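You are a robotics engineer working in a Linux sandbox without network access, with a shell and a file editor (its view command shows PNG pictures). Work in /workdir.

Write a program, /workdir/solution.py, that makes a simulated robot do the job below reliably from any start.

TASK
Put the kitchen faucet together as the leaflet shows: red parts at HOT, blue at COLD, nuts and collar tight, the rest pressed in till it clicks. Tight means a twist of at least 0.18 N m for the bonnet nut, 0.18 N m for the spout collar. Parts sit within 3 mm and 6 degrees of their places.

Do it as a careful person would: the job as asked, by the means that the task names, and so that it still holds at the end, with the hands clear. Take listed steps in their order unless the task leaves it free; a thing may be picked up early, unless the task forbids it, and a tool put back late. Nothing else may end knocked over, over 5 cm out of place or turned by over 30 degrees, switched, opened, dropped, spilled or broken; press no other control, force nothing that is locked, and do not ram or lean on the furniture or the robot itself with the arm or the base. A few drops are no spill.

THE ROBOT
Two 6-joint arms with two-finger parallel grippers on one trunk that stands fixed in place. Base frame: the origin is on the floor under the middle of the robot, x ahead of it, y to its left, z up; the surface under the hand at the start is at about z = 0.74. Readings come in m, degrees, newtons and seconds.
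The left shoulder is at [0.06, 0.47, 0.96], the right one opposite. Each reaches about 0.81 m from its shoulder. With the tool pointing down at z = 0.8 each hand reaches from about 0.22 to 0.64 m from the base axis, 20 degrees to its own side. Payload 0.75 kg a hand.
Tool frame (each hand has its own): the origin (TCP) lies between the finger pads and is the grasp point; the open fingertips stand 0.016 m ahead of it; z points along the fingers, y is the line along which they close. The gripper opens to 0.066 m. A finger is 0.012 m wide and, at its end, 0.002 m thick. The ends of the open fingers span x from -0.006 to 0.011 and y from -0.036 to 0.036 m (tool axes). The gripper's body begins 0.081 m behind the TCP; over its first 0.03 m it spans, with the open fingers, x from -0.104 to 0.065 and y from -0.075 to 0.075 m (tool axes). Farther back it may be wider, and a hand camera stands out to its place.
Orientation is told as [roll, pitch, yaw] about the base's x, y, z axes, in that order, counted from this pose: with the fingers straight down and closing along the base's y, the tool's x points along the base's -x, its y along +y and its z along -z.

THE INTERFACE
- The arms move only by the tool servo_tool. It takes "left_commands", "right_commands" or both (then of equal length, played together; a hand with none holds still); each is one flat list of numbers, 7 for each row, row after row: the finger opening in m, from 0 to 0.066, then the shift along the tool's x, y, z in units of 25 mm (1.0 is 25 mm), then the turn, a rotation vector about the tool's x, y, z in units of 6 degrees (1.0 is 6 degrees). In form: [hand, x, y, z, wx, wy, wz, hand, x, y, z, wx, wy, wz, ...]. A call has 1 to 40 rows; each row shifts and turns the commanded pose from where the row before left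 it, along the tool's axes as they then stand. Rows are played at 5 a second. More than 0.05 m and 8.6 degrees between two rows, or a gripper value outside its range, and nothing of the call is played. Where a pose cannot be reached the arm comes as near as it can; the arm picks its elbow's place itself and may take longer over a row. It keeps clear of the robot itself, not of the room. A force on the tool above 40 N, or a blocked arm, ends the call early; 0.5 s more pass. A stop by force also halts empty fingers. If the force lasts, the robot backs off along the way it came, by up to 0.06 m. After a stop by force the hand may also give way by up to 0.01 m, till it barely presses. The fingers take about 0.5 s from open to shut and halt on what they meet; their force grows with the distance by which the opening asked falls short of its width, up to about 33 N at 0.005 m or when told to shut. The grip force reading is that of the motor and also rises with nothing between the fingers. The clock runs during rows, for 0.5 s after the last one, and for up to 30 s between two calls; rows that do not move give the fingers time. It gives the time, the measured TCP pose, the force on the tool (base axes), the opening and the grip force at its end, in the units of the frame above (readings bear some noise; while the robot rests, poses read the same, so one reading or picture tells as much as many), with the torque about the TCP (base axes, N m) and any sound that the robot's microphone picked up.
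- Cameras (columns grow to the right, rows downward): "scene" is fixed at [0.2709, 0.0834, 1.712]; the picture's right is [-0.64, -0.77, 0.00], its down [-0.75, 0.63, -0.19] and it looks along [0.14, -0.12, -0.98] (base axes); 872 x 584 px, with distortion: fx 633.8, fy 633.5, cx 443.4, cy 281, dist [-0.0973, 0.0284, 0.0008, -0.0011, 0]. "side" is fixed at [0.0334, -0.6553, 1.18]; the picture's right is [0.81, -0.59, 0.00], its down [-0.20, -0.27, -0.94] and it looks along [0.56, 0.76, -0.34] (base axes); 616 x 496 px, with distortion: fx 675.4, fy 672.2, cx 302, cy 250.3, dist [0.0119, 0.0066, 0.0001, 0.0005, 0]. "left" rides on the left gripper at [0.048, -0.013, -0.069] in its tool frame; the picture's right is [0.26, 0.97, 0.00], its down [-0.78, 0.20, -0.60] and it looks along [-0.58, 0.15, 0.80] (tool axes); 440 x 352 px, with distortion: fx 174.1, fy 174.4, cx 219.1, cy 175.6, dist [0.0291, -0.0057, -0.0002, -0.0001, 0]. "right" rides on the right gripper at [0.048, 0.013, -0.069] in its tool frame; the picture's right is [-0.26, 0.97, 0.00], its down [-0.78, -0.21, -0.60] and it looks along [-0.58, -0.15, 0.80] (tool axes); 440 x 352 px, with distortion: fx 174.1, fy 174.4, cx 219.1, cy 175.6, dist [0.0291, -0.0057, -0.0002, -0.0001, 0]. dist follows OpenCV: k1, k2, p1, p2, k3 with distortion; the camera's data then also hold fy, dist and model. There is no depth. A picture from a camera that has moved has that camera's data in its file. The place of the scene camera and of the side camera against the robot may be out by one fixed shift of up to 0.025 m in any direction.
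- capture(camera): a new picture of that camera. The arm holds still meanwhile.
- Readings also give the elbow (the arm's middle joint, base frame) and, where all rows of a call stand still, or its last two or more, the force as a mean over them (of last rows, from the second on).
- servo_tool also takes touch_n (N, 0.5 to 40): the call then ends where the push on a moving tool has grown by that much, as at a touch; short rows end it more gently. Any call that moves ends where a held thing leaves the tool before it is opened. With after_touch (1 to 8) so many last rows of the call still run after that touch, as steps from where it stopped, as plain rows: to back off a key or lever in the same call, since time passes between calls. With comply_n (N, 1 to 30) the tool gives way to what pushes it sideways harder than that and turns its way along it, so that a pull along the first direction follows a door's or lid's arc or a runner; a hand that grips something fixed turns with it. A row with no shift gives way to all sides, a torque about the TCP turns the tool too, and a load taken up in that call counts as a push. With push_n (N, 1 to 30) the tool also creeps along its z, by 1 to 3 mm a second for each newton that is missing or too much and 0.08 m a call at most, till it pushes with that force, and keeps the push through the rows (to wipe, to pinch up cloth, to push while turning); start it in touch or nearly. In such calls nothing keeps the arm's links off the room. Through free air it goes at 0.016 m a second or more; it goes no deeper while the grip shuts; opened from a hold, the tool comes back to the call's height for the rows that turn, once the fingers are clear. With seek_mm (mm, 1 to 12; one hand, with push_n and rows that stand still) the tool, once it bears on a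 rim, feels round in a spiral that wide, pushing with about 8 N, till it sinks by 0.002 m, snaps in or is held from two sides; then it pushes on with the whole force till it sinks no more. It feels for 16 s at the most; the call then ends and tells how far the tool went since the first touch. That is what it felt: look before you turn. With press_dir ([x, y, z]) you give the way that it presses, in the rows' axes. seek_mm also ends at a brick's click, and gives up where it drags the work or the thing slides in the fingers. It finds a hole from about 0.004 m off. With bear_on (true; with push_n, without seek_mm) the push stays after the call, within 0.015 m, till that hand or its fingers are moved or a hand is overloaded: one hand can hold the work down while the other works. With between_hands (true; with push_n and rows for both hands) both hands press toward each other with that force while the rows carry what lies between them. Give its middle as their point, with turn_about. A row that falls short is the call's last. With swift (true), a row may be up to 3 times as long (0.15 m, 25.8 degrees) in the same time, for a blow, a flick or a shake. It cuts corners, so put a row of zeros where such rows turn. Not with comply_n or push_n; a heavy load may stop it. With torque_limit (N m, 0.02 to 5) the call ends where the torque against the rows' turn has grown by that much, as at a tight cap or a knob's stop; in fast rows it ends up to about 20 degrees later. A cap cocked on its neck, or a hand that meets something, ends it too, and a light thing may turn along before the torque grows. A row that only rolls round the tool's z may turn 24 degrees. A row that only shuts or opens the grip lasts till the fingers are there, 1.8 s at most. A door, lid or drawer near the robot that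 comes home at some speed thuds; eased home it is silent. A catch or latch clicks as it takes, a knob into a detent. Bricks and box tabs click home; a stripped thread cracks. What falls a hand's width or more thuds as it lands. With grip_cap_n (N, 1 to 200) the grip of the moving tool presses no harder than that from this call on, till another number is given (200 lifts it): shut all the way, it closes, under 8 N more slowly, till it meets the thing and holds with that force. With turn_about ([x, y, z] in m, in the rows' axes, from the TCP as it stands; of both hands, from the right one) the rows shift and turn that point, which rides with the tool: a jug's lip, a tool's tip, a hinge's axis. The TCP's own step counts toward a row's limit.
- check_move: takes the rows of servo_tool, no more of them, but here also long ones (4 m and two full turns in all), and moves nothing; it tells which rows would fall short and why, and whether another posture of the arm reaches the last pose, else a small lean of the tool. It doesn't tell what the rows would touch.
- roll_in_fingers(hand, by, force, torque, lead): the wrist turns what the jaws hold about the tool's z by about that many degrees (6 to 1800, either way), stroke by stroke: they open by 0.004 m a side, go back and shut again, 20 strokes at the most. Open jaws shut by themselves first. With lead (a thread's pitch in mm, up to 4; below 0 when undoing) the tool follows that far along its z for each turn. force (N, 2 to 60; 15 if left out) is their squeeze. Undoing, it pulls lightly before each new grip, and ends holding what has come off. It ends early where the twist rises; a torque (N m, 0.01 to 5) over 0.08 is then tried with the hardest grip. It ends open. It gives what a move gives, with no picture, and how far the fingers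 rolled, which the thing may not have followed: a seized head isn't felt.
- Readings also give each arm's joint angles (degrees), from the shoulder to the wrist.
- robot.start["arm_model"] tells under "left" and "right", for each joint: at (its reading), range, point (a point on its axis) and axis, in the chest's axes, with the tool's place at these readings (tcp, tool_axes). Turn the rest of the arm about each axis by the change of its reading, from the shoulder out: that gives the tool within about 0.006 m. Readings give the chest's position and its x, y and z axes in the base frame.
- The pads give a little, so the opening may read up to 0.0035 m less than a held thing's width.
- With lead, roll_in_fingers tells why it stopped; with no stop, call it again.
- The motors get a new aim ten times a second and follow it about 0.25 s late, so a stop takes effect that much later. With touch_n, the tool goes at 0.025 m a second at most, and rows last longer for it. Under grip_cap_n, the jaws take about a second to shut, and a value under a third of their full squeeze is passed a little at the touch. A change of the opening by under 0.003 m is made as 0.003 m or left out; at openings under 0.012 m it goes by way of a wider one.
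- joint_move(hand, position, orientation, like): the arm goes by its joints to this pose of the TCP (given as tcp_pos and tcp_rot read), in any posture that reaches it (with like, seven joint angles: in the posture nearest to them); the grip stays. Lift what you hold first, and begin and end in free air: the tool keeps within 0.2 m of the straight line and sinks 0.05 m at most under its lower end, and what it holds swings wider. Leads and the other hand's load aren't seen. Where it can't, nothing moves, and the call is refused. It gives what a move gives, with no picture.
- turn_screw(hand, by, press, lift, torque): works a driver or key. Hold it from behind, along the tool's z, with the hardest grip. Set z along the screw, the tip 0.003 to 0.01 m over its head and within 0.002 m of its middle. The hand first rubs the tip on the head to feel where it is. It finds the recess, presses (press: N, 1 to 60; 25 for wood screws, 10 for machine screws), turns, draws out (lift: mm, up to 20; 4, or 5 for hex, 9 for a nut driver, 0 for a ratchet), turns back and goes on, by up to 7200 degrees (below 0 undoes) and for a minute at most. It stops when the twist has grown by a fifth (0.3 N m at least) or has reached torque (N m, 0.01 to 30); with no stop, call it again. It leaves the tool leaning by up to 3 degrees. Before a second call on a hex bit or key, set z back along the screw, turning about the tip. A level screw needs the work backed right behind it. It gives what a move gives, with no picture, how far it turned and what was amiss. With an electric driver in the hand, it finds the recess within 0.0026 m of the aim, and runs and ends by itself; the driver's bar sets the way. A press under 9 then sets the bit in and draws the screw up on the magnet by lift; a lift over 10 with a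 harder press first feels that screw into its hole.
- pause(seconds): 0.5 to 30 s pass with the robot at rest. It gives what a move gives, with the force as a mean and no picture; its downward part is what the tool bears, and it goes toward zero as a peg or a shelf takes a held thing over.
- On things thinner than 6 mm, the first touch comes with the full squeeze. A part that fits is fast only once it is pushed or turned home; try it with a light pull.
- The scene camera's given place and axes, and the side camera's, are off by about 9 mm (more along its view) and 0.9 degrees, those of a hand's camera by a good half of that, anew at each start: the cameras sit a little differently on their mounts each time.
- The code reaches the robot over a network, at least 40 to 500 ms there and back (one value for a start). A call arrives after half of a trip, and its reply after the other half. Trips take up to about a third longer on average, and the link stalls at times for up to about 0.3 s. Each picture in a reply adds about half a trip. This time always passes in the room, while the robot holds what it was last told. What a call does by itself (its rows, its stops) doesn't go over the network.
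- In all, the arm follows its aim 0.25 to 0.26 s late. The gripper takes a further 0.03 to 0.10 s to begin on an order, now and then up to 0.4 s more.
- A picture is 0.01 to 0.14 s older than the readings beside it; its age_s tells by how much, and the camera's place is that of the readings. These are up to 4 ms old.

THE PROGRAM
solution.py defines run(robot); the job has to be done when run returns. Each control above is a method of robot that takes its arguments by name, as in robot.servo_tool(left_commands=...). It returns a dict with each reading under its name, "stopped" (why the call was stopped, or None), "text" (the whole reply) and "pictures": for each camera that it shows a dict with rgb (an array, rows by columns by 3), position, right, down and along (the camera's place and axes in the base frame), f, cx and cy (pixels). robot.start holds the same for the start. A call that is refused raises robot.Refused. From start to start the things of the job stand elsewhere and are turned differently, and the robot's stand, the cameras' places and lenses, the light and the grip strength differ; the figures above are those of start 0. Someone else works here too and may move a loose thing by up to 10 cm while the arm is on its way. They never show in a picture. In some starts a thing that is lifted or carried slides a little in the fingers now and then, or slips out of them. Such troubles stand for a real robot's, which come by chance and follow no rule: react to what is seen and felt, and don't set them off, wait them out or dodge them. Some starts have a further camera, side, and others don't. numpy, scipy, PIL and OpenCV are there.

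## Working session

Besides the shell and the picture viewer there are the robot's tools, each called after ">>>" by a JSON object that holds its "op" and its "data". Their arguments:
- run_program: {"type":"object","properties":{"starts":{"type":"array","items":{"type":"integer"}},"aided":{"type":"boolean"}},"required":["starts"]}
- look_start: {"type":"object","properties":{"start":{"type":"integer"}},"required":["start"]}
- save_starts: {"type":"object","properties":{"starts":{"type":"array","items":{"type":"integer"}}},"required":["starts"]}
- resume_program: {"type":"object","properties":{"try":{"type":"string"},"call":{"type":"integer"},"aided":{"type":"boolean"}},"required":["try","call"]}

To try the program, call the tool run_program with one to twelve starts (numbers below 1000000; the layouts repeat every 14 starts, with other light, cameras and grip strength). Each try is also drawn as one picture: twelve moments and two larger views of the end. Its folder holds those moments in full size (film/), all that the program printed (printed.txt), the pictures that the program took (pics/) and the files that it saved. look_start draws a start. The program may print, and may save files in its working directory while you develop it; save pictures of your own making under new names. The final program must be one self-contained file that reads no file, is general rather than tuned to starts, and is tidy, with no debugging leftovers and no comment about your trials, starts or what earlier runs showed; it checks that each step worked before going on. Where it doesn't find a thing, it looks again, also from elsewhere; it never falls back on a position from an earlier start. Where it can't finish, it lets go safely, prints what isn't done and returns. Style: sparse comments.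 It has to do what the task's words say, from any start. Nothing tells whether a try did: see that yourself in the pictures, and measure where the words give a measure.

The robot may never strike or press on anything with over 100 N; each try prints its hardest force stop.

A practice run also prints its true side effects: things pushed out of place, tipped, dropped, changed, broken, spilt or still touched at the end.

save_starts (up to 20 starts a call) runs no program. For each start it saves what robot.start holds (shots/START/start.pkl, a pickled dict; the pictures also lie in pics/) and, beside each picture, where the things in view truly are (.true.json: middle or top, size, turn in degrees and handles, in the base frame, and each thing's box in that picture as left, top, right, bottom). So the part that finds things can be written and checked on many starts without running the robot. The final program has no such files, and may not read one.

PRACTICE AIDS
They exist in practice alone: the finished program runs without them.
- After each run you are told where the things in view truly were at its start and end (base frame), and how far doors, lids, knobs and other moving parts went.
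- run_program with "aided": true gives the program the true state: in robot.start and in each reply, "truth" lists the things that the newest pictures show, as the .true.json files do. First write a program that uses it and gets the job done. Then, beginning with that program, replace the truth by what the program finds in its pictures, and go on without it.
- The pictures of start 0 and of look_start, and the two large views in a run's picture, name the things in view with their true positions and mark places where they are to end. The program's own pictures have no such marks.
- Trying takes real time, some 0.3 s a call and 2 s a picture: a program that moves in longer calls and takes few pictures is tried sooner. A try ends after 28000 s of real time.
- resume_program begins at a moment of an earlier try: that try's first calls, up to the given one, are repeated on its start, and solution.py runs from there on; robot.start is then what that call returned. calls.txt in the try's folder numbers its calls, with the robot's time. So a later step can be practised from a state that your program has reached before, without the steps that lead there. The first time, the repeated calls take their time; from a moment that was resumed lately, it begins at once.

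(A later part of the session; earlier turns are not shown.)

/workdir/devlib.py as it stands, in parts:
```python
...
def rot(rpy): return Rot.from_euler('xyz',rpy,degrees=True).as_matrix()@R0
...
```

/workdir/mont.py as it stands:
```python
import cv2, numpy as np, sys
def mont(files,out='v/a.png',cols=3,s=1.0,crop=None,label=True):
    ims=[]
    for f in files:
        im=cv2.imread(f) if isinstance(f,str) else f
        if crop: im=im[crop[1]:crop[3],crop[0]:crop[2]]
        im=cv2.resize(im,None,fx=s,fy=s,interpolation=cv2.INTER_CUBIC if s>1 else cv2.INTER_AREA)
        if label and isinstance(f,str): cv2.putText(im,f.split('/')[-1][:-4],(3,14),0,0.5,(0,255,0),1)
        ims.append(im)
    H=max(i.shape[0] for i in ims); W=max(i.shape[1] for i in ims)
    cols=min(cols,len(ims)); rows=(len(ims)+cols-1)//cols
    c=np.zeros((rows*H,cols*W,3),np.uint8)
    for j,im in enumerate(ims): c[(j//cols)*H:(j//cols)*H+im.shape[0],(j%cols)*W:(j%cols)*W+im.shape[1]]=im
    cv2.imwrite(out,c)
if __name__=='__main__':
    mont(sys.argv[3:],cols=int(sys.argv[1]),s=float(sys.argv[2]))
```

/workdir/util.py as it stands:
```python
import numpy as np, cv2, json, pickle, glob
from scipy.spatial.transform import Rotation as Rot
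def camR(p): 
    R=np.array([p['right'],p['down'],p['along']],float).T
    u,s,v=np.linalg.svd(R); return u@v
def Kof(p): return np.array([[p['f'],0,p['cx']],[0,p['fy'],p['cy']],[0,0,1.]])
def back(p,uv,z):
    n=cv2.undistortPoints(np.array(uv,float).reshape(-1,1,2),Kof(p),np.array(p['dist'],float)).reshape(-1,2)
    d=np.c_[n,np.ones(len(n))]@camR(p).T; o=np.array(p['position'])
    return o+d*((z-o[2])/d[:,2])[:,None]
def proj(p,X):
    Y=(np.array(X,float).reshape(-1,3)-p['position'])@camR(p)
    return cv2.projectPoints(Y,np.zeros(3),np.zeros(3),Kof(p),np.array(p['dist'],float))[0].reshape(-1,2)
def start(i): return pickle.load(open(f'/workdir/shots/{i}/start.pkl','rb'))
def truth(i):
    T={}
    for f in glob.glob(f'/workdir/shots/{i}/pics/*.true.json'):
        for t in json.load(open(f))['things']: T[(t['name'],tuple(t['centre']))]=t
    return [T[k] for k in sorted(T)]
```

>>> {"op": "run_program", "data": {"starts": [0,1,3], "aided": true}}

```text
start 0: the program ran to its end; ended at 138 s after 102 calls; force stops 0; side effects: none; picture: runs/003_start0/film.png
truly, at the start (base frame, m): red valve cartridge middle [0.429, 0.197, 0.772], turned -62.0 degrees; blue valve cartridge middle [0.478, 0.223, 0.772], turned -62.0 degrees; spout bushing middle [0.423, -0.247, 0.778], turned -91.0 degrees; bonnet nut middle [0.29, 0.197, 0.749], turned -89.0 degrees; bonnet nut middle [0.347, 0.052, 0.749], turned -88.0 degrees; cross handle middle [0.415, 0.003, 0.756], turned -98.0 degrees; cross handle middle [0.362, -0.123, 0.756], turned -56.0 degrees; red index button middle [0.522, 0.247, 0.76], turned -62.0 degrees; blue index button middle [0.562, 0.268, 0.76], turned -62.0 degrees; spout collar middle [0.289, -0.029, 0.752],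 turned -75.0 degrees; gooseneck spout middle [0.518, -0.215, 0.852], turned -91.0 degrees; cartridge board middle [0.493, 0.232, 0.749], turned -62.0 degrees; spout board middle [0.499, -0.232, 0.762], turned -91.0 degrees
truly, at the end (base frame, m): red valve cartridge middle [0.429, 0.197, 0.772], turned -62.0 degrees; blue valve cartridge middle [0.478, 0.223, 0.772], turned -62.0 degrees; spout bushing middle [0.423, -0.247, 0.778], turned -91.0 degrees; bonnet nut middle [0.29, 0.197, 0.749], turned -89.0 degrees; bonnet nut middle [0.347, 0.052, 0.749], turned -88.0 degrees; cross handle middle [0.415, 0.003, 0.756], turned -98.0 degrees; cross handle middle [0.362, -0.123, 0.756], turned -56.0 degrees; red index button middle [0.522, 0.247, 0.76], turned -62.0 degrees; blue index button middle [0.562, 0.268, 0.76], turned -62.0 degrees; spout collar middle [0.289, -0.029, 0.752], turned -75.0 degrees; gooseneck spout middle [0.518, -0.215, 0.852], turned -91.0 degrees; spout board middle [0.499, -0.232, 0.762], turned -91.0 degrees; cartridge board middle [0.493, 0.232, 0.749], turned -62.0 degrees
8] err [-2.8, -4.7, -21.7] F [10.62, 9.41, -2.27] T [-0.12, 0.1, 0.11] w 0.066 0.2 q [42.9, 42.0, 0.0, 68.5, -13.0, 55.3, 38.4] 
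 r t 103.8 [0.5042, -0.1022, 0.8583] [1.0, -18.6, 69.6] err [-5.8, -2.2, -11.7] F [-10.4, -6.59, 0.21] T [0.07, -0.04, -0.12] w 0.066 0.0 q [35.8, 40.9, 0.0, 68.6, 13.3, 56.1, -40.0] 
 r t 106.0 [0.5076, -0.006, 0.9065] [-0.3, -26.3, 45.3] err [-2.4, -6.0, -13.5] F [-10.59, -11.13, -0.68] T [0.07, -0.07, 0.07] w 0.066 0.0 q [46.3, 46.5, 0.0, 50.7, -0.9, 56.5, 1.3] 
 r t 107.7 [0.5103, -0.0033, 0.8612] [-0.3, -27.0, 45.3] err [0.3, -3.3, -8.8] F [1.47, 0.98, 2.81] T [-0.13, 0.1, 0.09] w 0.066 0.0 q [46.2, 49.3, 0.0, 54.4, -0.9, 49.3, 1.4] 
 r t 110.0 [0.5077, -0.0053, 0.8561] [-1.4, -30.7, 10.8] err [-2.3, -5.3, -13.9] F [-9.59, -13.04, 0.77] T [0.07, 0.02, 0.11] w 0.066 0.2 q [52.4, 53.1, 0.0, 49.3, -25.1, 57.3, 52.0] 
 r t 113.3 [0.5042, -0.0025, 0.8564] [1.1, -30.4, 79.5] err [-5.8, -2.5, -13.6] F [-11.99, -9.9, 0.6] T [-0.02, -0.11, -0.12] w 0.066 0.1 q [40.5, 52.1, 0.0, 51.2, 23.9, 55.3, -49.3] 
 r t 115.7 [0.4169, -0.0062, 0.8752] [-0.4, -7.2, 50.3] err [-3.1, -6.2, -24.8] F [-1.74, -3.1, -4.23] T [0.09, -0.01, 0.14] w 0.066 0.1 q [52.7, 48.2, 0.0, 49.8, -0.7, 74.9, 2.5] 
 r t 117.6 [0.3583, -0.0066, 0.8306] [-0.5, -7.7, 50.2] err [-1.7, -6.6, -19.4] F [7.3, 10.85, -2.7] T [-0.04, 0.07, 0.09] w 0.066 0.1 q [57.8, 42.6, 0.0, 69.4, -1.7, 60.6, 8.3] 
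 r t 120.3 [0.3277, -0.0559, 0.8145] [-1.6, -9.1, 0.2] err [-2.3, -5.9, -15.5] F [5.56, 9.33, -2.94] T [-0.13, 0.08, 0.05] w 0.066 0.1 q [60.6, 36.2, 0.0, 85.1, -10.5, 56.1, 66.1] 
 r t 123.2 [0.3552, 0.0658, 0.8176] [-0.1, -23.2, 54.6] err [-4.8, -4.2, -12.4] F [-6.07, -10.31, 1.97] T [-0.09, 0.05, -0.1] w 0.066 0.0 q [62.1, 46.7, 0.0, 67.1, -4.4, 43.2, 10.0] 
 r t 126.2 [0.3267, -0.1514, 0.8289] [-0.9, -8.6, 30.9] err [-3.3, -1.4, -11.1] F [4.55, 6.44, -3.03] T [-0.01, -0.07, 0.13] w 0.066 0.2 q [51.9, 20.4, 0.0, 110.0, -5.9, 42.2, 25.2] 
flip r t 131.3 [0.5038, -0.1009, 0.9082] [0.6, 13.4, -159.8] err [-6.2, -0.9, -11.8] F [-10.1, -8.6, -1.2] T [0.03, 0.1, -0.1] w 0.066 0.0 q [41.6, 40.0, 0.0, 59.4, -5.9, 68.3, -156.9] 
flip r t 132.6 [0.5018, -0.0018, 0.8851] [1.0, 26.1, -153.9] err [-8.2, -1.8, -14.9] F [-10.3, -12.3, -0.4] T [-0.09, 0.11, 0.06] w 0.066 0.1 q [50.1, 49.6, 0.0, 48.9, -13.3, 58.3, -151.1] 
park r t 138.2 [0.25, -0.2992, 0.9958] [-0.6, 0.4, 0.8] err [0.0, 0.8, -4.2] F [4.6, 4.1, 1.3] T [0.01, -0.13, 0.1] w 0.066 0.0 q [42.1, -17.7, 0.0, 120.8, -0.2, 77.5, 41.3]

start 1: the program ran to its end; ended at 163 s after 102 calls; force stops 0; side effects: none; picture: runs/003_start1/film.png
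truly, at the start (base frame, m): red valve cartridge middle [0.406, 0.26, 0.772], turned -98.0 degrees; blue valve cartridge middle [0.46, 0.252, 0.772], turned -98.0 degrees; spout bushing middle [0.406, -0.261, 0.778], turned -86.0 degrees; bonnet nut middle [0.423, 0.142, 0.749], turned -104.0 degrees; bonnet nut middle [0.35, 0.131, 0.749], turned -80.0 degrees; cross handle middle [0.34, -0.067, 0.756], turned -70.0 degrees; cross handle middle [0.332, -0.157, 0.756], turned -89.0 degrees; red index button middle [0.51, 0.245, 0.76], turned -98.0 degrees; blue index button middle [0.554, 0.239, 0.76], turned -98.0 degrees; spout collar middle [0.331, 0.022, 0.752], turned -85.0 degrees; gooseneck spout middle [0.498, -0.221, 0.852], turned -86.0 degrees; spout board middle [0.48, -0.24, 0.762], turned -86.0 degrees; cartridge board middle [0.477, 0.25, 0.749], turned -98.0 degrees
truly, at the end (base frame, m): red valve cartridge middle [0.406, 0.26, 0.772], turned -98.0 degrees; blue valve cartridge middle [0.46, 0.252, 0.772], turned -98.0 degrees; spout bushing middle [0.406, -0.261, 0.778], turned -86.0 degrees; bonnet nut middle [0.423, 0.142, 0.749], turned -104.0 degrees; bonnet nut middle [0.35, 0.131, 0.749], turned -80.0 degrees; cross handle middle [0.34, -0.067, 0.756], turned -70.0 degrees; cross handle middle [0.332, -0.157, 0.756], turned -89.0 degrees; red index button middle [0.51, 0.245, 0.76], turned -98.0 degrees; blue index button middle [0.554, 0.239, 0.76], turned -98.0 degrees; spout collar middle [0.331, 0.022, 0.752], turned -85.0 degrees; gooseneck spout middle [0.498, -0.221, 0.852], turned -86.0 degrees; spout board middle [0.48, -0.24, 0.762], turned -86.0 degrees; cartridge board middle [0.477, 0.25, 0.749], turned -98.0 degrees
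err [-2.8, -4.6, -23.1] F [10.57, 9.15, -2.45] T [-0.11, 0.13, 0.07] w 0.0659 0.1 q [42.9, 42.3, 0.0, 68.2, -12.9, 55.6, 38.7] 
 r t 121.6 [0.5042, -0.1026, 0.8593] [1.0, -18.8, 69.6] err [-5.8, -2.6, -10.7] F [-8.88, -5.68, 0.76] T [0.02, 0.14, -0.06] w 0.0659 0.0 q [35.8, 40.7, 0.0, 68.7, 13.4, 56.1, -40.1] 
 r t 124.2 [0.5062, -0.0025, 0.9075] [0.1, -26.2, 45.1] err [-3.8, -2.5, -12.5] F [-9.42, -10.05, -1.03] T [0.0, 0.0, 0.15] w 0.0659 0.0 q [46.5, 47.0, 0.0, 49.5, -0.6, 57.3, 1.5] 
 r t 126.5 [0.5077, -0.001, 0.862] [0.1, -26.9, 45.1] err [-2.3, -1.0, -8.0] F [0.81, 0.82, 3.03] T [-0.12, 0.07, 0.05] w 0.0659 0.2 q [46.5, 49.3, 0.0, 54.2, -0.6, 49.6, 1.6] 
 r t 129.3 [0.5082, -0.0047, 0.8577] [-1.0, -30.9, 10.3] err [-1.8, -4.7, -12.3] F [-7.16, -10.24, 0.77] T [0.06, 0.0, 0.1] w 0.0659 0.1 q [52.4, 52.9, 0.0, 49.4, -25.1, 57.1, 52.3] 
 r t 133.1 [0.5046, -0.0019, 0.8581] [0.8, -30.6, 79.7] err [-5.4, -1.9, -11.9] F [-9.5, -7.93, 1.01] T [-0.03, 0.0, -0.05] w 0.0659 0.0 q [40.6, 52.0, 0.0, 51.1, 23.8, 55.3, -49.3] 
 r t 135.9 [0.4165, -0.0042, 0.8767] [-0.3, -7.6, 50.3] err [-3.5, -4.2, -23.3] F [-1.17, -1.43, -3.16] T [0.05, 0.03, 0.11] w 0.0659 0.1 q [52.8, 48.2, 0.0, 49.7, -0.6, 74.6, 2.5] 
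 r t 138.3 [0.357, -0.0045, 0.8283] [-0.5, -7.9, 50.3] err [-3.0, -4.5, -21.7] F [7.43, 10.83, -2.96] T [-0.1, 0.12, 0.05] w 0.0659 0.1 q [58.0, 42.8, 0.0, 69.4, -1.8, 60.1, 8.5] 
 r t 141.5 [0.328, -0.056, 0.8124] [-1.8, -9.0, 0.4] err [-2.0, -6.0, -17.6] F [5.29, 9.01, -3.11] T [-0.1, 0.07, 0.05] w 0.0659 0.1 q [60.6, 36.4, 0.0, 85.1, -10.5, 56.1, 65.9] 
 r t 145.1 [0.3548, 0.0656, 0.8187] [-0.3, -23.3, 55.0] err [-5.2, -4.4, -11.3] F [-6.22, -9.32, 1.88] T [0.1, -0.07, -0.04] w 0.0659 0.0 q [62.2, 46.5, 0.0, 67.4, -4.6, 43.1, 9.9] 
 r t 148.4 [0.3244, -0.1512, 0.8293] [-0.7, -8.5, 30.1] err [-5.6, -1.2, -10.7] F [4.21, 5.03, -3.89] T [0.1, -0.09, -0.07] w 0.0659 0.0 q [52.2, 20.1, 0.0, 110.2, -5.7, 42.2, 26.1] 
flip r t 154.4 [0.5047, -0.1013, 0.9086] [0.5, 13.3, -160.3] err [-5.3, -1.3, -11.4] F [-10.1, -8.0, -0.3] T [0.02, 0.11, -0.08] w 0.0659 0.0 q [41.5, 40.2, 0.0, 58.9, -5.8, 68.8, -156.6] 
flip r t 156.5 [0.5023, -0.0008, 0.8859] [0.8, 26.2, -154.2] err [-7.7, -0.8, -14.1] F [-9.8, -10.6, 0.8] T [-0.06, 0.09, 0.04] w 0.0659 0.0 q [50.1, 49.8, 0.0, 48.4, -13.2, 58.6, -150.9] 
park r t 163.1 [0.2498, -0.2992, 0.9956] [-0.8, 0.5, 0.7] err [-0.2, 0.8, -4.4] F [4.2, 5.0, 1.0] T [0.03, -0.15, 0.12] w 0.0659 0.0 q [42.1, -17.6, 0.0, 120.8, -0.2, 77.6, 41.4]

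start 3: the program ran to its end; ended at 154 s after 102 calls; force stops 0; side effects: none; picture: runs/003_start3/film.png
truly, at the start (base frame, m): red valve cartridge middle [0.41, 0.219, 0.772], turned -72.0 degrees; blue valve cartridge middle [0.462, 0.237, 0.772], turned -72.0 degrees; spout bushing middle [0.404, -0.241, 0.778], turned -82.0 degrees; bonnet nut middle [0.325, 0.196, 0.749], turned -73.0 degrees; bonnet nut middle [0.409, 0.023, 0.749], turned -86.0 degrees; cross handle middle [0.304, -0.079, 0.756], turned -53.0 degrees; cross handle middle [0.314, -0.226, 0.756], turned -61.0 degrees; red index button middle [0.509, 0.252, 0.76], turned -72.0 degrees; blue index button middle [0.552, 0.266, 0.76], turned -72.0 degrees; spout collar middle [0.419, 0.088, 0.752], turned -67.0 degrees; gooseneck spout middle [0.493, -0.195, 0.852], turned -82.0 degrees; cartridge board middle [0.478, 0.242, 0.749], turned -72.0 degrees; spout board middle [0.477, -0.215, 0.762], turned -82.0 degrees
truly, at the end (base frame, m): red valve cartridge middle [0.41, 0.219, 0.772], turned -72.0 degrees; blue valve cartridge middle [0.462, 0.237, 0.772], turned -72.0 degrees; spout bushing middle [0.404, -0.241, 0.778], turned -82.0 degrees; bonnet nut middle [0.325, 0.196, 0.749], turned -73.0 degrees; bonnet nut middle [0.409, 0.023, 0.749], turned -86.0 degrees; cross handle middle [0.304, -0.079, 0.756], turned -53.0 degrees; cross handle middle [0.314, -0.226, 0.756], turned -61.0 degrees; red index button middle [0.509, 0.252, 0.76], turned -72.0 degrees; blue index button middle [0.552, 0.266, 0.76], turned -72.0 degrees; spout collar middle [0.419, 0.088, 0.752], turned -67.0 degrees; gooseneck spout middle [0.493, -0.195, 0.852], turned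 -82.0 degrees; spout board middle [0.477, -0.215, 0.762], turned -82.0 degrees; cartridge board middle [0.478, 0.242, 0.749], turned -72.0 degrees
, 10.3] err [-3.5, -4.6, -22.4] F [9.86, 8.83, -2.23] T [-0.07, 0.13, 0.07] w 0.066 0.0 q [42.9, 42.0, 0.0, 68.5, -12.7, 55.5, 38.6] 
 r t 115.0 [0.5036, -0.1016, 0.8584] [0.8, -18.6, 69.4] err [-6.4, -1.6, -11.6] F [-9.3, -6.19, 0.48] T [0.04, -0.11, -0.07] w 0.066 0.3 q [36.0, 40.8, 0.0, 68.7, 13.1, 56.0, -39.6] 
 r t 117.5 [0.5091, -0.0038, 0.9058] [0.0, -26.4, 45.1] err [-0.9, -3.8, -14.2] F [-10.12, -10.9, -1.11] T [0.07, -0.06, 0.11] w 0.066 0.0 q [46.2, 47.2, 0.0, 49.7, -0.6, 56.8, 1.3] 
 r t 119.5 [0.5087, -0.0034, 0.8609] [0.0, -27.1, 44.9] err [-1.3, -3.4, -9.1] F [1.01, 0.02, 2.96] T [-0.09, 0.1, 0.06] w 0.066 0.1 q [46.3, 49.0, 0.0, 55.1, -0.8, 48.9, 1.8] 
 r t 122.1 [0.5073, -0.0052, 0.8562] [-1.1, -30.7, 10.5] err [-2.7, -5.2, -13.8] F [-6.06, -8.92, 0.92] T [-0.02, 0.06, 0.09] w 0.066 0.0 q [52.4, 52.9, 0.0, 49.7, -25.1, 56.9, 52.2] 
 r t 125.7 [0.5041, -0.002, 0.8573] [0.8, -30.5, 79.6] err [-5.9, -2.0, -12.7] F [-11.4, -9.07, 0.96] T [0.01, -0.08, -0.12] w 0.066 0.1 q [40.6, 51.9, 0.0, 51.4, 23.7, 55.0, -49.2] 
 r t 128.3 [0.4159, -0.0049, 0.8818] [-0.2, -7.7, 50.3] err [-4.1, -4.9, -18.2] F [-2.89, -4.7, -2.68] T [0.11, -0.04, 0.1] w 0.066 0.1 q [52.8, 47.6, 0.0, 49.8, -0.6, 75.0, 2.5] 
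 r t 130.6 [0.3571, -0.0052, 0.8319] [-0.5, -7.6, 50.3] err [-2.9, -5.2, -18.1] F [7.6, 10.66, -2.62] T [-0.08, 0.11, 0.08] w 0.066 0.0 q [58.0, 42.6, 0.0, 69.0, -1.7, 60.9, 8.4] 
 r t 133.7 [0.3283, -0.0561, 0.8133] [-1.6, -8.9, 0.2] err [-1.7, -6.1, -16.7] F [5.63, 8.52, -3.69] T [0.06, 0.03, 0.06] w 0.066 0.0 q [60.5, 36.3, 0.0, 84.9, -10.2, 56.2, 65.9] 
 r t 136.9 [0.3572, 0.0663, 0.819] [-0.2, -23.6, 54.8] err [-2.8, -3.7, -11.0] F [-4.57, -7.39, 1.95] T [-0.09, 0.04, -0.12] w 0.066 0.1 q [62.0, 46.7, 0.0, 67.0, -4.5, 43.0, 9.8] 
 r t 140.1 [0.3262, -0.1498, 0.8283] [-0.7, -8.7, 30.6] err [-3.8, 0.2, -11.7] F [4.31, 5.96, -3.45] T [0.06, -0.06, 0.08] w 0.066 0.0 q [52.1, 20.5, 0.0, 109.9, -5.7, 42.0, 25.5] 
flip r t 145.7 [0.5046, -0.1009, 0.9088] [0.4, 13.5, -160.3] err [-5.4, -0.9, -11.2] F [-10.4, -7.9, -1.3] T [0.09, -0.01, -0.15] w 0.066 0.0 q [41.6, 40.0, 0.0, 59.3, -5.8, 68.3, -156.5] 
flip r t 147.5 [0.5018, -0.001, 0.8853] [0.9, 25.9, -153.7] err [-8.2, -1.0, -14.7] F [-8.9, -11.8, 0.2] T [-0.07, 0.11, 0.06] w 0.066 0.1 q [50.1, 49.9, 0.0, 48.4, -12.9, 58.8, -151.6] 
park r t 153.7 [0.2498, -0.2991, 0.9953] [-0.6, 0.7, 1.0] err [-0.2, 0.9, -4.7] F [4.4, 3.6, 0.6] T [0.03, -0.06, 0.09] w 0.066 0.0 q [42.0, -17.5, 0.0, 120.8, 0.1, 77.7, 40.9]
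```

```bash
cd /workdir; python3 mont.py 4 1 $(ls runs/003_start0/pics/*_left.png | tail -n +2 | head -22 | grep -v xxx)
```

```text
(no output)
```

View /workdir/v/a.png

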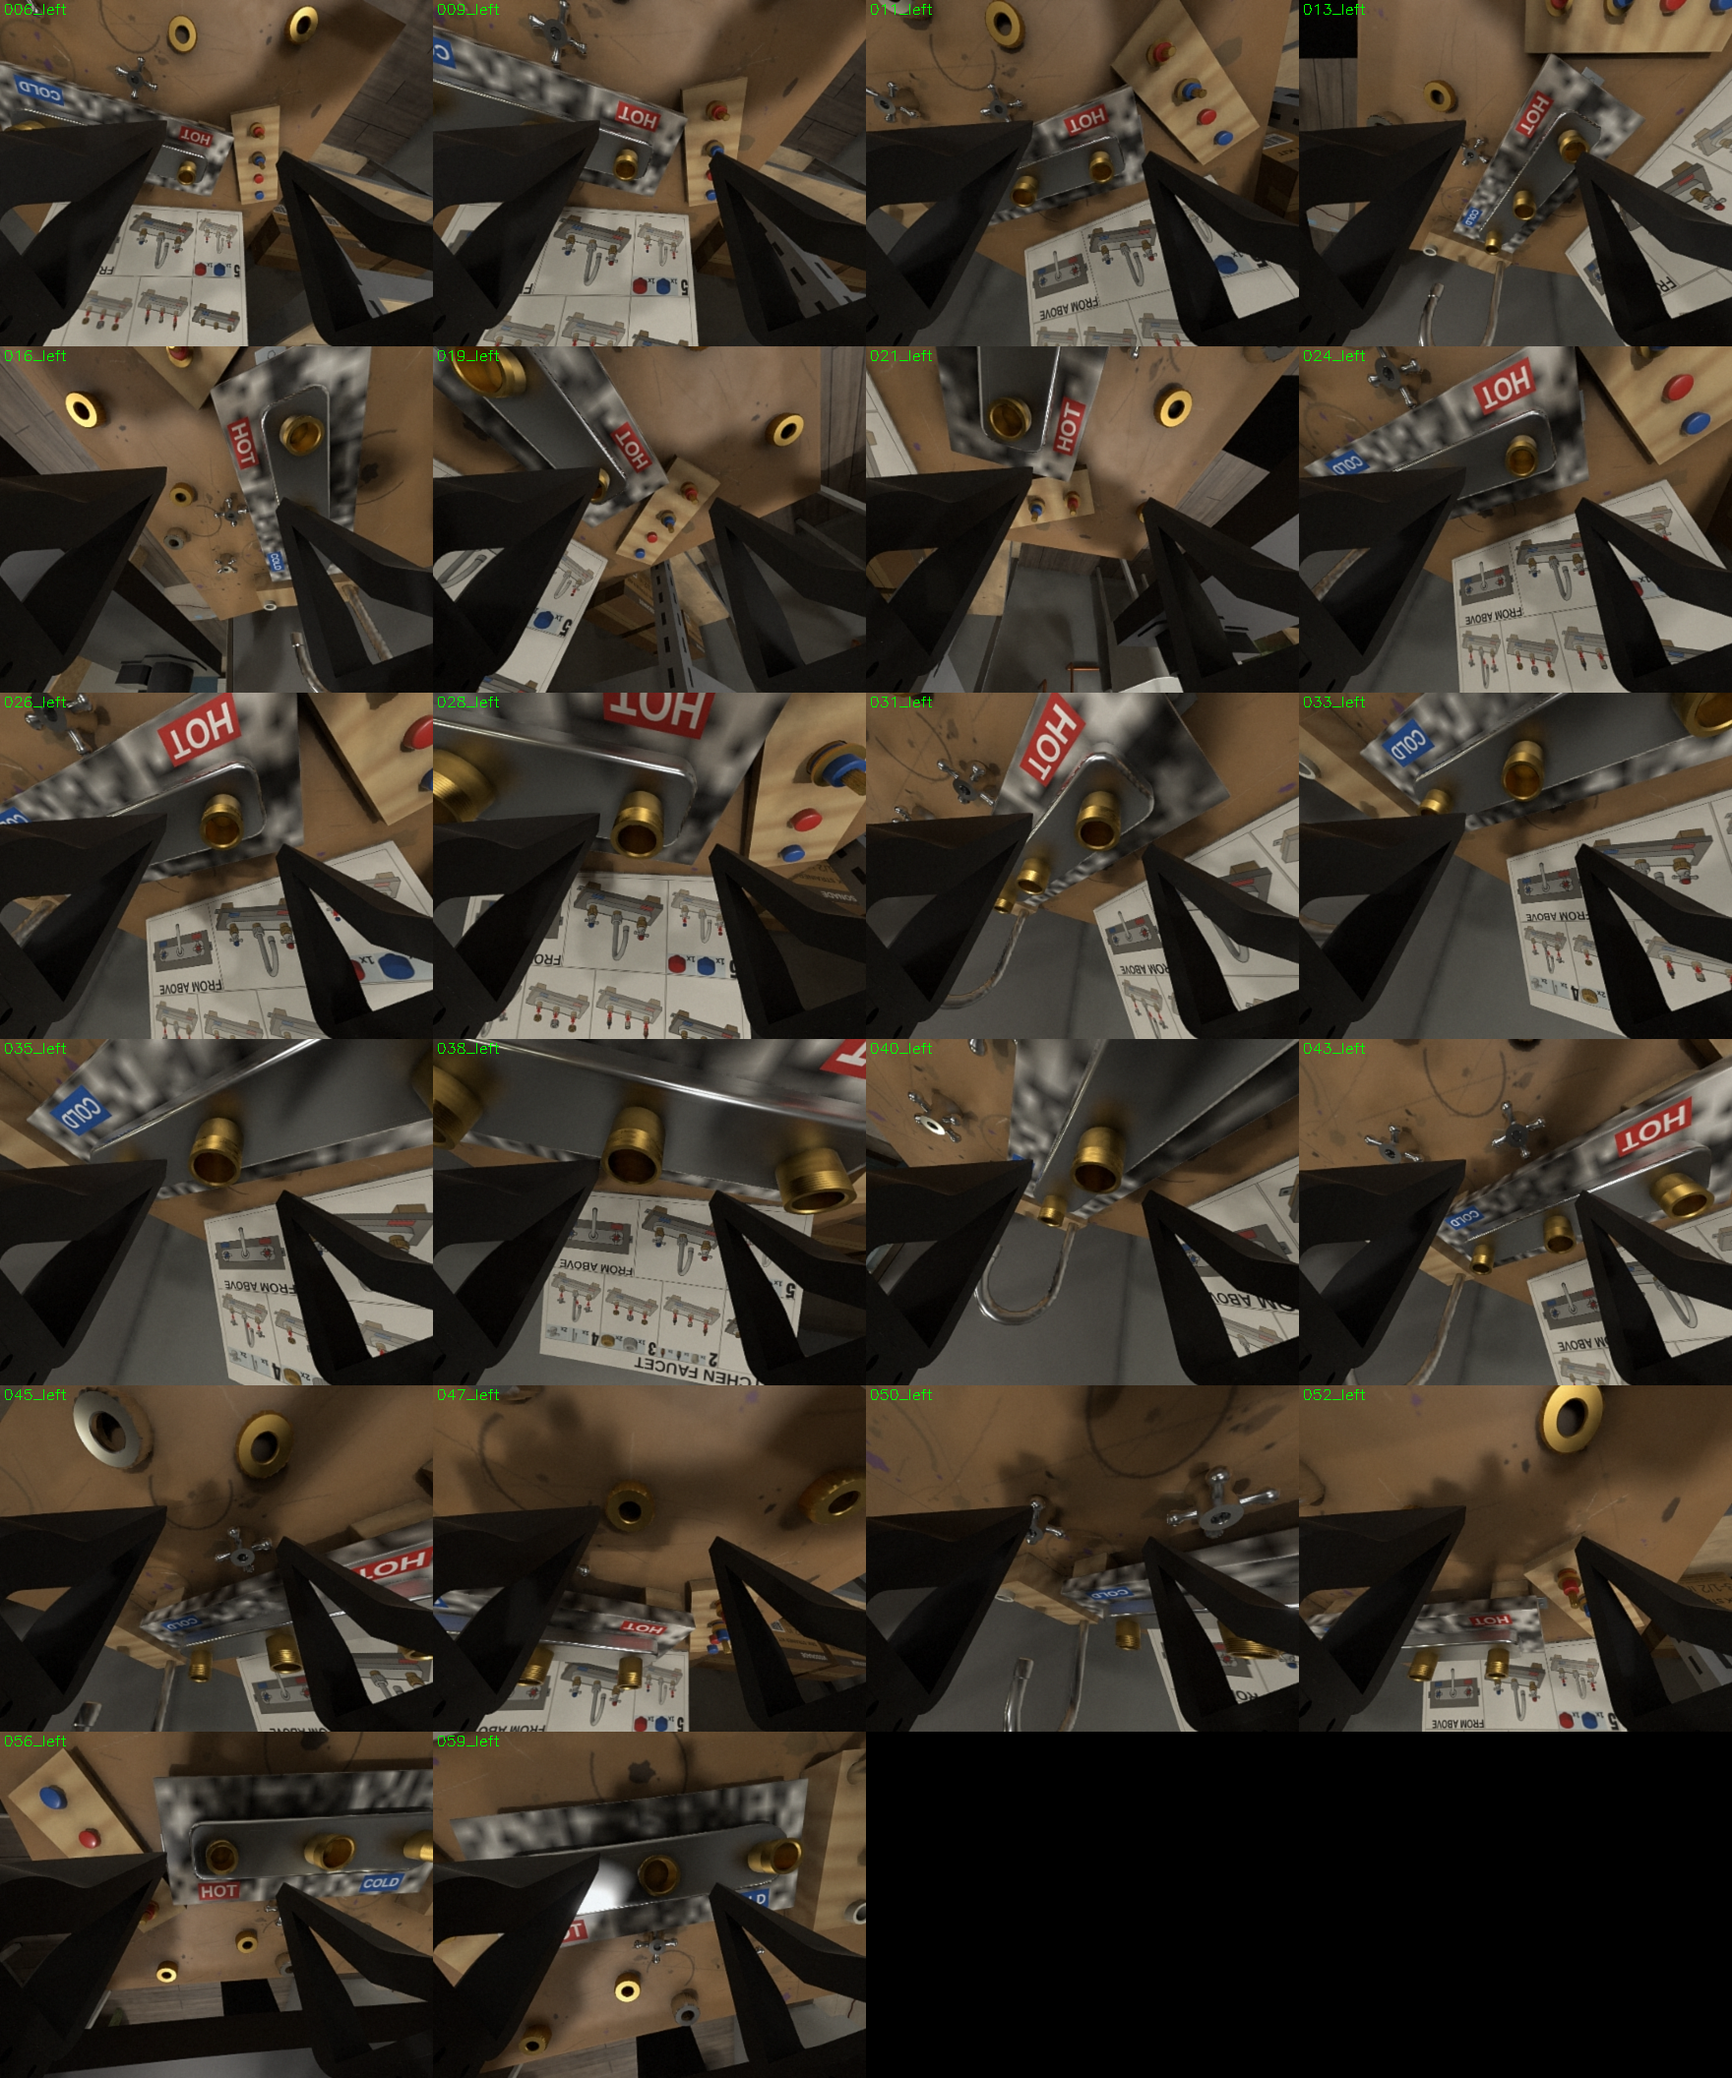

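```bash
cd /workdir; cat >> mont.py <<'EOF'
def grid(f,s=2,crop=None,step=20,gamma=0.7):
    im=cv2.imread(f) if isinstance(f,str) else f
    x0,y0,x1,y1=crop or (0,0,im.shape[1],im.shape[0])
    im=(255*(im[y0:y1,x0:x1]/255.)**gamma).astype(np.uint8)
    im=cv2.resize(im,None,fx=s,fy=s,interpolation=cv2.INTER_CUBIC)
    for x in range(-(-x0//step)*step,x1,step):
        X=int((x-x0+.5)*s); cv2.putText(im,str(x),(X-10,12),0,0.35,(0,255,0),1)
        for y in range(-(-y0//step)*step,y1,step): cv2.circle(im,(X,int((y-y0+.5)*s)),1,(0,255,0),-1)
    for y in range(-(-y0//step)*step,y1,step): cv2.putText(im,str(y),(0,int((y-y0+.5)*s)+4),0,0.35,(0,255,0),1)
    return im
EOF
python3 -c "
from mont import *
mont([grid('runs/003_start0/pics/%03d_left.png'%i,2,gamma=0.8) for i in (56,59,11,26)],cols=2)"
```

```text
(no output)
```

View /workdir/v/a.png

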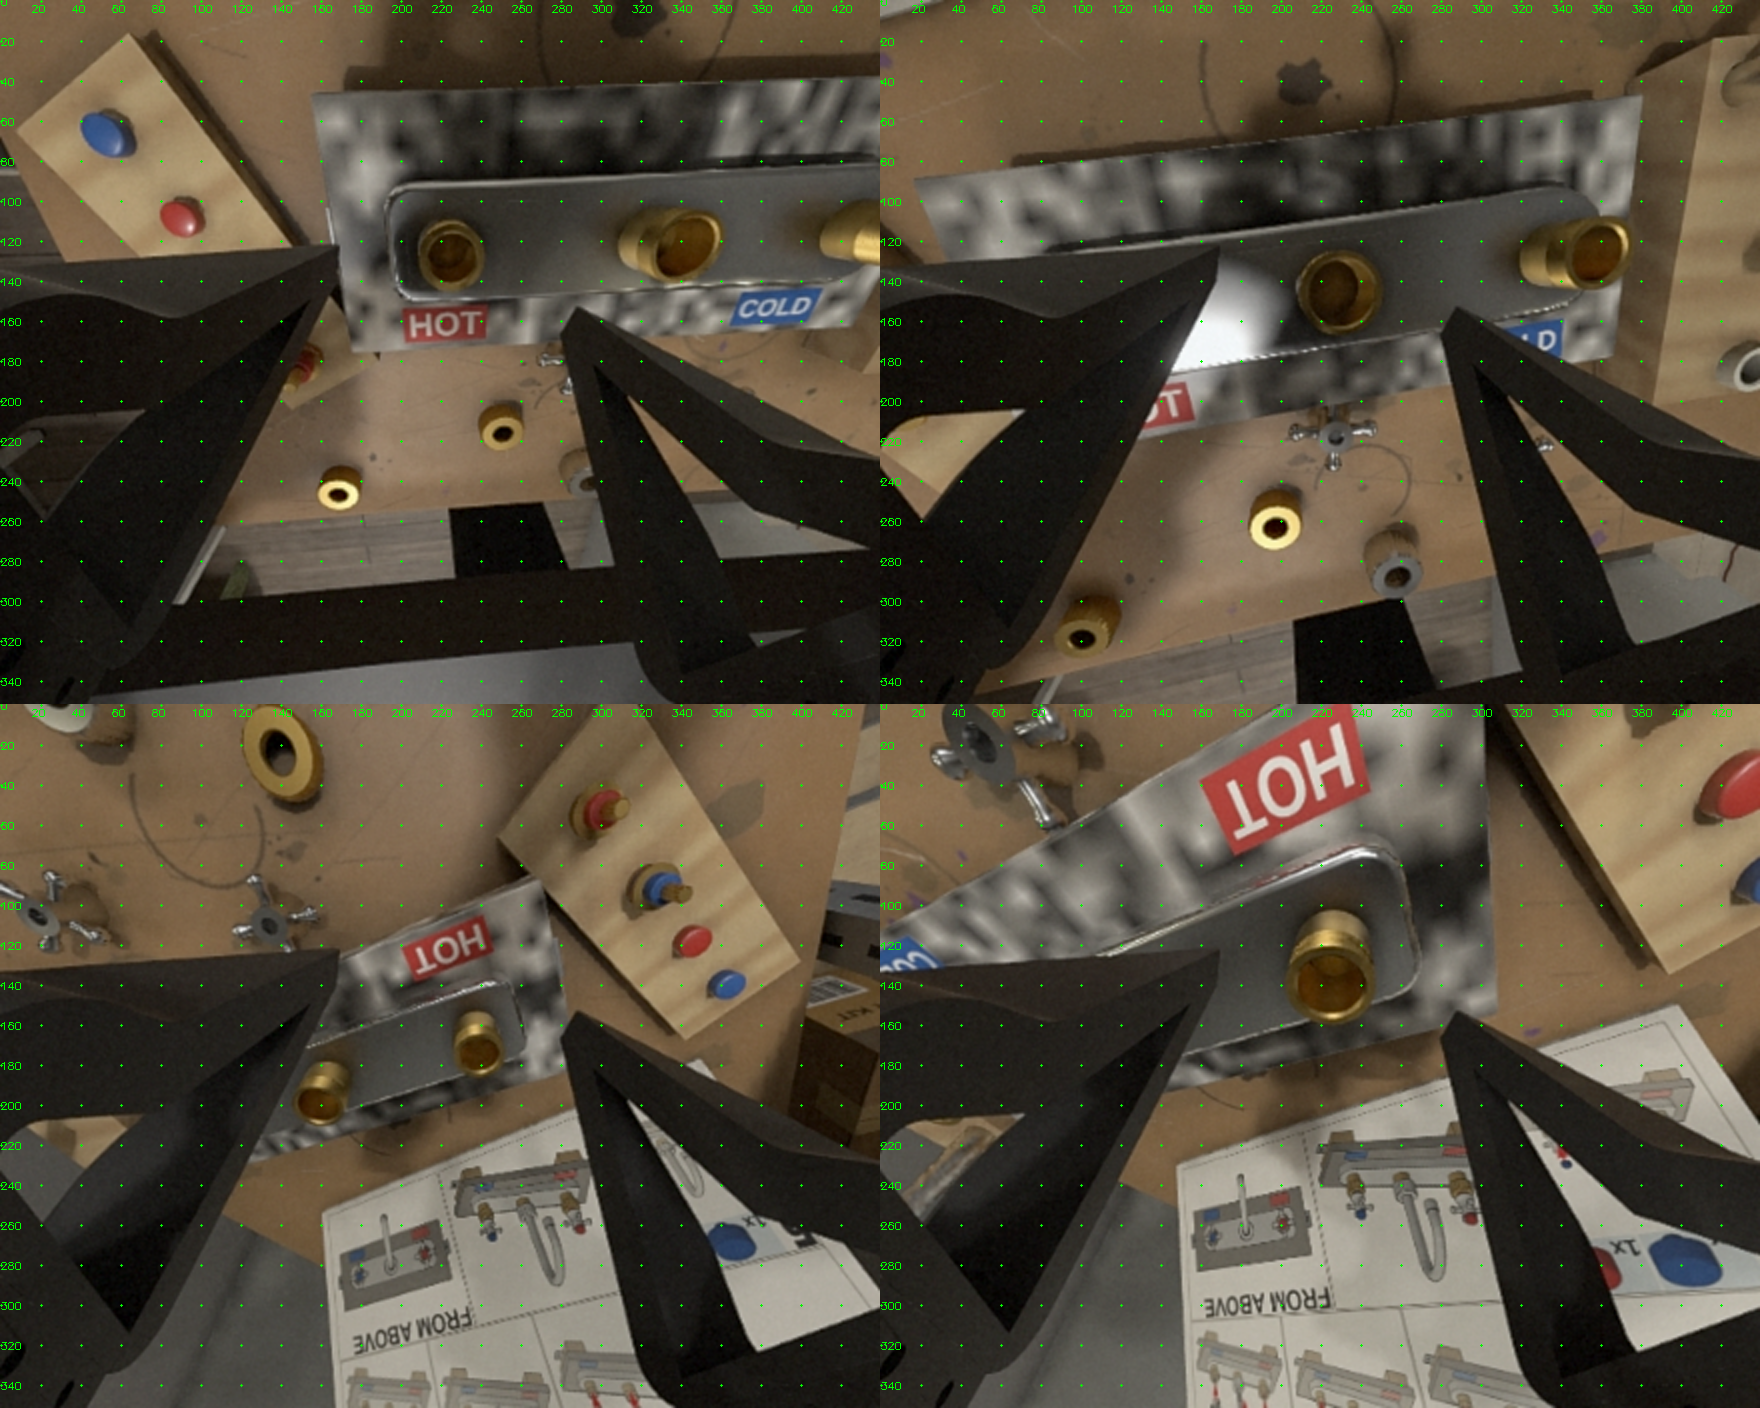

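```bash
cd /workdir; cat > ba0.py <<'EOF'
from util import *
from scipy.optimize import least_squares
A={56:((0,0),dict(BL=(313,93),FL=(353,353),FR=(850,326),Hob=(404,311),Hib=(488,305),Hif=(486,339),Hof=(404,342),Cib=(739,294),Cob=(822,289),Cof=(808,321),Cif=(729,326),pH=(451,256),pM=(687,243),bb=(106,135),rb=(181,218),n1=(502,433),n2=(338,494))),
59:((880,0),dict(BL=(915,179),BR=(1642,95),FR=(1613,356),pM=(1339,292),pC=(1599,251),n1=(1275,527),n2=(1083,639),co=(1397,576),h1=(1336,437),Hib=(1188,382),Hif=(1194,419),Cob=(1562,321),Cof=(1560,351))),
11:((0,704),dict(FL=(543,877),BL=(571,1069),Hof=(484,916),Hob=(493,951),Hib=(411,981),Hif=(401,950),pH=(478,1053),pM=(321,1102),rs=(621,808),bs=(683,893),rb=(695,942),bb=(729,986),n1=(279,750),h1=(265,923),h2=(38,915))),
26:((880,704),dict(BL=(1498,1009),Hif=(1200,779),Hib=(1233,853),Hob=(1371,785),pH=(1331,984),h1=(980,741)))}
W=dict(rb=(.522,.247,.768),bb=(.562,.268,.768),n1=(.347,.052,.758),n2=(.29,.197,.758),co=(.289,-.029,.765),h1=(.415,.003,.772),h2=(.362,-.123,.772),rs=(.429,.197,.8),bs=(.478,.223,.8))
C={i:json.load(open('runs/003_start0/pics/%03d_left.json'%i)) for i in A}
names='x y yaw xb xf b zs lb lf li lo py zp zm'.split()
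x0=[.51,-.02,0,.06,-.06,.15,.78,-.035,-.055,.08,.125,.1016,.82,.82]
def pts(x):
    g=dict(zip(names,x)); globals().update({'_'+k:v for k,v in g.items()})
    P=dict(BL=(_xb,_b,_zs),FL=(_xf,_b,_zs),BR=(_xb,-_b,_zs),FR=(_xf,-_b,_zs),pH=(0,_py,_zp),pM=(0,0,_zm),pC=(0,-_py,_zp))
    for c,s in(('H',1),('C',-1)):
        for a,y in(('o',_lo),('i',_li)):
            for b,xx in(('b',_lb),('f',_lf)): P[c+a+b]=(xx,s*y,_zs)
    R=Rot.from_rotvec([0,0,_yaw]).as_matrix()
    return {**{k:R@v+[_x,_y,0] for k,v in P.items()},**W}
def cam(i,d):
    c=dict(C[i]); R=Rot.from_rotvec(d[3:]).as_matrix()@camR(c); c.update(position=np.array(c['position'])+d[:3],right=R[:,0],down=R[:,1],along=R[:,2]); return c
def f(x):
    P=pts(x); r=[]
    for j,(i,(o,a)) in enumerate(A.items()):
        c=cam(i,x[14+6*j:20+6*j])
        r+=list((proj(c,[P[k] for k in a])-((np.array(list(a.values()))-o)/2-.5)).ravel())
    return np.array(r)
s=least_squares(f,x0+[0]*24,loss='soft_l1',x_scale=0.01)
print(dict(zip(names,s.x.round(4).tolist())),s.fun.std())
d=s.x[14:].reshape(-1,6); print((d[:,:3]*1000).round(1),np.degrees(d[:,3:]).round(2))
pickle.dump({i:cam(i,d[j]) for j,i in enumerate(A)},open('v/cams0.pkl','wb'))
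EOF
python3 ba0.py
```

```text
{'x': 0.5107, 'y': -0.0006, 'yaw': -0.0005, 'xb': 0.0638, 'xf': -0.065, 'b': 0.1592, 'zs': 0.7921, 'lb': -0.038, 'lf': -0.0586, 'li': 0.0767, 'lo': 0.127, 'py': 0.1024, 'zp': 0.8361, 'zm': 0.8346} 0.7436431071084312
[[ 3.4 15.7  0.2]
 [ 6.2 15.8 -2.6]
 [ 0.6  0.6  5.8]
 [ 2.6 -0.8  6.7]] [[-0.53  3.14  4.19]
 [-0.19  3.83  3.9 ]
 [-0.55  1.75  3.86]
 [-0.56  2.43  3.6 ]]
```

```bash
cd /workdir; python3 -c "
from mont import *
import glob,json
ims=[]
for h in('left','right'):
  for s in(0,1,3):
    fs=sorted(glob.glob(f'runs/003_start{s}/pics/*_{h}.png'))
    a=np.array([cv2.imread(f) for f in fs]).astype(np.float32)
    m=np.median(a,0) if 0 else a.mean(0)
    ims.append(grid(np.clip(m*1.6,0,255).astype(np.uint8),1.4,gamma=0.7,step=40))
    c=json.load(open(fs[0][:-4]+'.json')); print(h,s,c['f'],c['fy'],c['cx'],c['cy'],c['dist'])
mont(ims,cols=3)
from util import *
from devlib import rot
for s in range(14):
  d=start(s)
  for h in('left','right'):
    R=rot(d[h+'_tcp_rot']); p=d['pictures'][h]
    print(s,h,(R.T@(p['position']-d[h+'_tcp_pos'])*1000).round(1),(R.T@p['along']).round(3),(R.T@p['right']).round(3),p['f'],p['rgb'].shape,end=' ')
  print()
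"
```

```text
left 0 174.1 174.4 219.1 175.6 [0.0291, -0.0057, -0.0002, -0.0001, 0]
left 1 174.1 174.4 219.1 175.6 [0.0291, -0.0057, -0.0002, -0.0001, 0]
left 3 174.1 174.4 219.1 175.6 [0.0291, -0.0057, -0.0002, -0.0001, 0]
right 0 174.1 174.4 219.1 175.6 [0.0291, -0.0057, -0.0002, -0.0001, 0]
right 1 174.1 174.4 219.1 175.6 [0.0291, -0.0057, -0.0002, -0.0001, 0]
right 3 174.1 174.4 219.1 175.6 [0.0291, -0.0057, -0.0002, -0.0001, 0]
0 left [ 47.9 -12.9 -68.3] [-0.577  0.153  0.803] [ 0.256  0.967 -0.   ] 174.1 (352, 440, 3) 0 right [ 48.1  13.4 -68.8] [-0.576 -0.153  0.803] [-0.256  0.967  0.001] 174.1 (352, 440, 3) 
1 left [ 48.  -12.8 -68.2] [-0.577  0.153  0.802] [ 0.255  0.967 -0.001] 174.1 (352, 440, 3) 1 right [ 47.9  11.8 -68.8] [-0.577 -0.152  0.802] [-0.255  0.967 -0.001] 174.1 (352, 440, 3) 
2 left [ 48.  -12.3 -68.7] [-0.576  0.153  0.803] [0.258 0.966 0.001] 174.1 (352, 440, 3) 2 right [ 47.6  13.1 -69.1] [-0.577 -0.152  0.802] [-0.254  0.967  0.   ] 174.1 (352, 440, 3) 
3 left [ 47.8 -12.8 -68.4] [-0.577  0.154  0.802] [ 0.256  0.967 -0.001] 174.1 (352, 440, 3) 3 right [ 47.4  13.  -69. ] [-0.576 -0.152  0.803] [-0.256  0.967 -0.001] 174.1 (352, 440, 3) 
4 left [ 47.8 -12.8 -68.6] [-0.576  0.153  0.803] [0.258 0.966 0.   ] 174.1 (352, 440, 3) 4 right [ 48.   13.4 -69. ] [-0.576 -0.153  0.803] [-0.255  0.967  0.001] 174.1 (352, 440, 3) 
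5 left [ 47.6 -12.7 -68.8] [-0.578  0.152  0.801] [0.256 0.967 0.001] 174.1 (352, 440, 3) 5 right [ 47.2  11.9 -69. ] [-0.578 -0.154  0.801] [-0.257  0.967  0.   ] 174.1 (352, 440, 3) 
6 left [ 47.8 -12.8 -68.5] [-0.577  0.151  0.803] [0.255 0.967 0.001] 174.1 (352, 440, 3) 6 right [ 47.8  12.  -68.9] [-0.577 -0.154  0.802] [-0.256  0.967  0.001] 174.1 (352, 440, 3) 
7 left [ 47.9 -12.4 -68.3] [-0.576  0.153  0.803] [ 0.256  0.967 -0.   ] 174.1 (352, 440, 3) 7 right [ 47.3  13.3 -68.6] [-0.576 -0.153  0.803] [-0.256  0.967  0.   ] 174.1 (352, 440, 3) 
8 left [ 47.9 -12.4 -68.2] [-0.578  0.153  0.802] [ 0.256  0.967 -0.   ] 174.1 (352, 440, 3) 8 right [ 47.5  13.4 -68.7] [-0.578 -0.153  0.802] [-0.256  0.967 -0.   ] 174.1 (352, 440, 3) 
9 left [ 47.8 -12.6 -68.4] [-0.577  0.152  0.803] [ 0.254  0.967 -0.001] 174.1 (352, 440, 3) 9 right [ 47.2  12.9 -68.7] [-0.576 -0.154  0.802] [-0.258  0.966  0.   ] 174.1 (352, 440, 3) 
10 left [ 47.8 -12.6 -68.4] [-0.578  0.152  0.802] [0.258 0.966 0.002] 174.1 (352, 440, 3) 10 right [ 47.4  13.3 -68.8] [-0.577 -0.154  0.802] [-0.255  0.967  0.002] 174.1 (352, 440, 3) 
11 left [ 47.8 -13.  -68.3] [-0.577  0.155  0.802] [ 0.257  0.966 -0.001] 174.1 (352, 440, 3) 11 right [ 48.6  13.  -68.9] [-0.576 -0.15   0.803] [-0.254  0.967 -0.001] 174.1 (352, 440, 3) 
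12 left [ 47.3 -12.8 -68.2] [-0.579  0.152  0.801] [0.255 0.967 0.   ] 174.1 (352, 440, 3) 12 right [ 47.4  11.8 -68.6] [-0.578 -0.153  0.802] [-0.257  0.966 -0.001] 174.1 (352, 440, 3) 
13 left [ 47.9 -12.8 -68. ] [-0.578  0.154  0.801] [ 0.256  0.967 -0.001] 174.1 (352, 440, 3) 13 right [ 48.4  13.4 -68.6] [-0.579 -0.152  0.801] [-0.255  0.967 -0.   ] 174.1 (352, 440, 3) 
```

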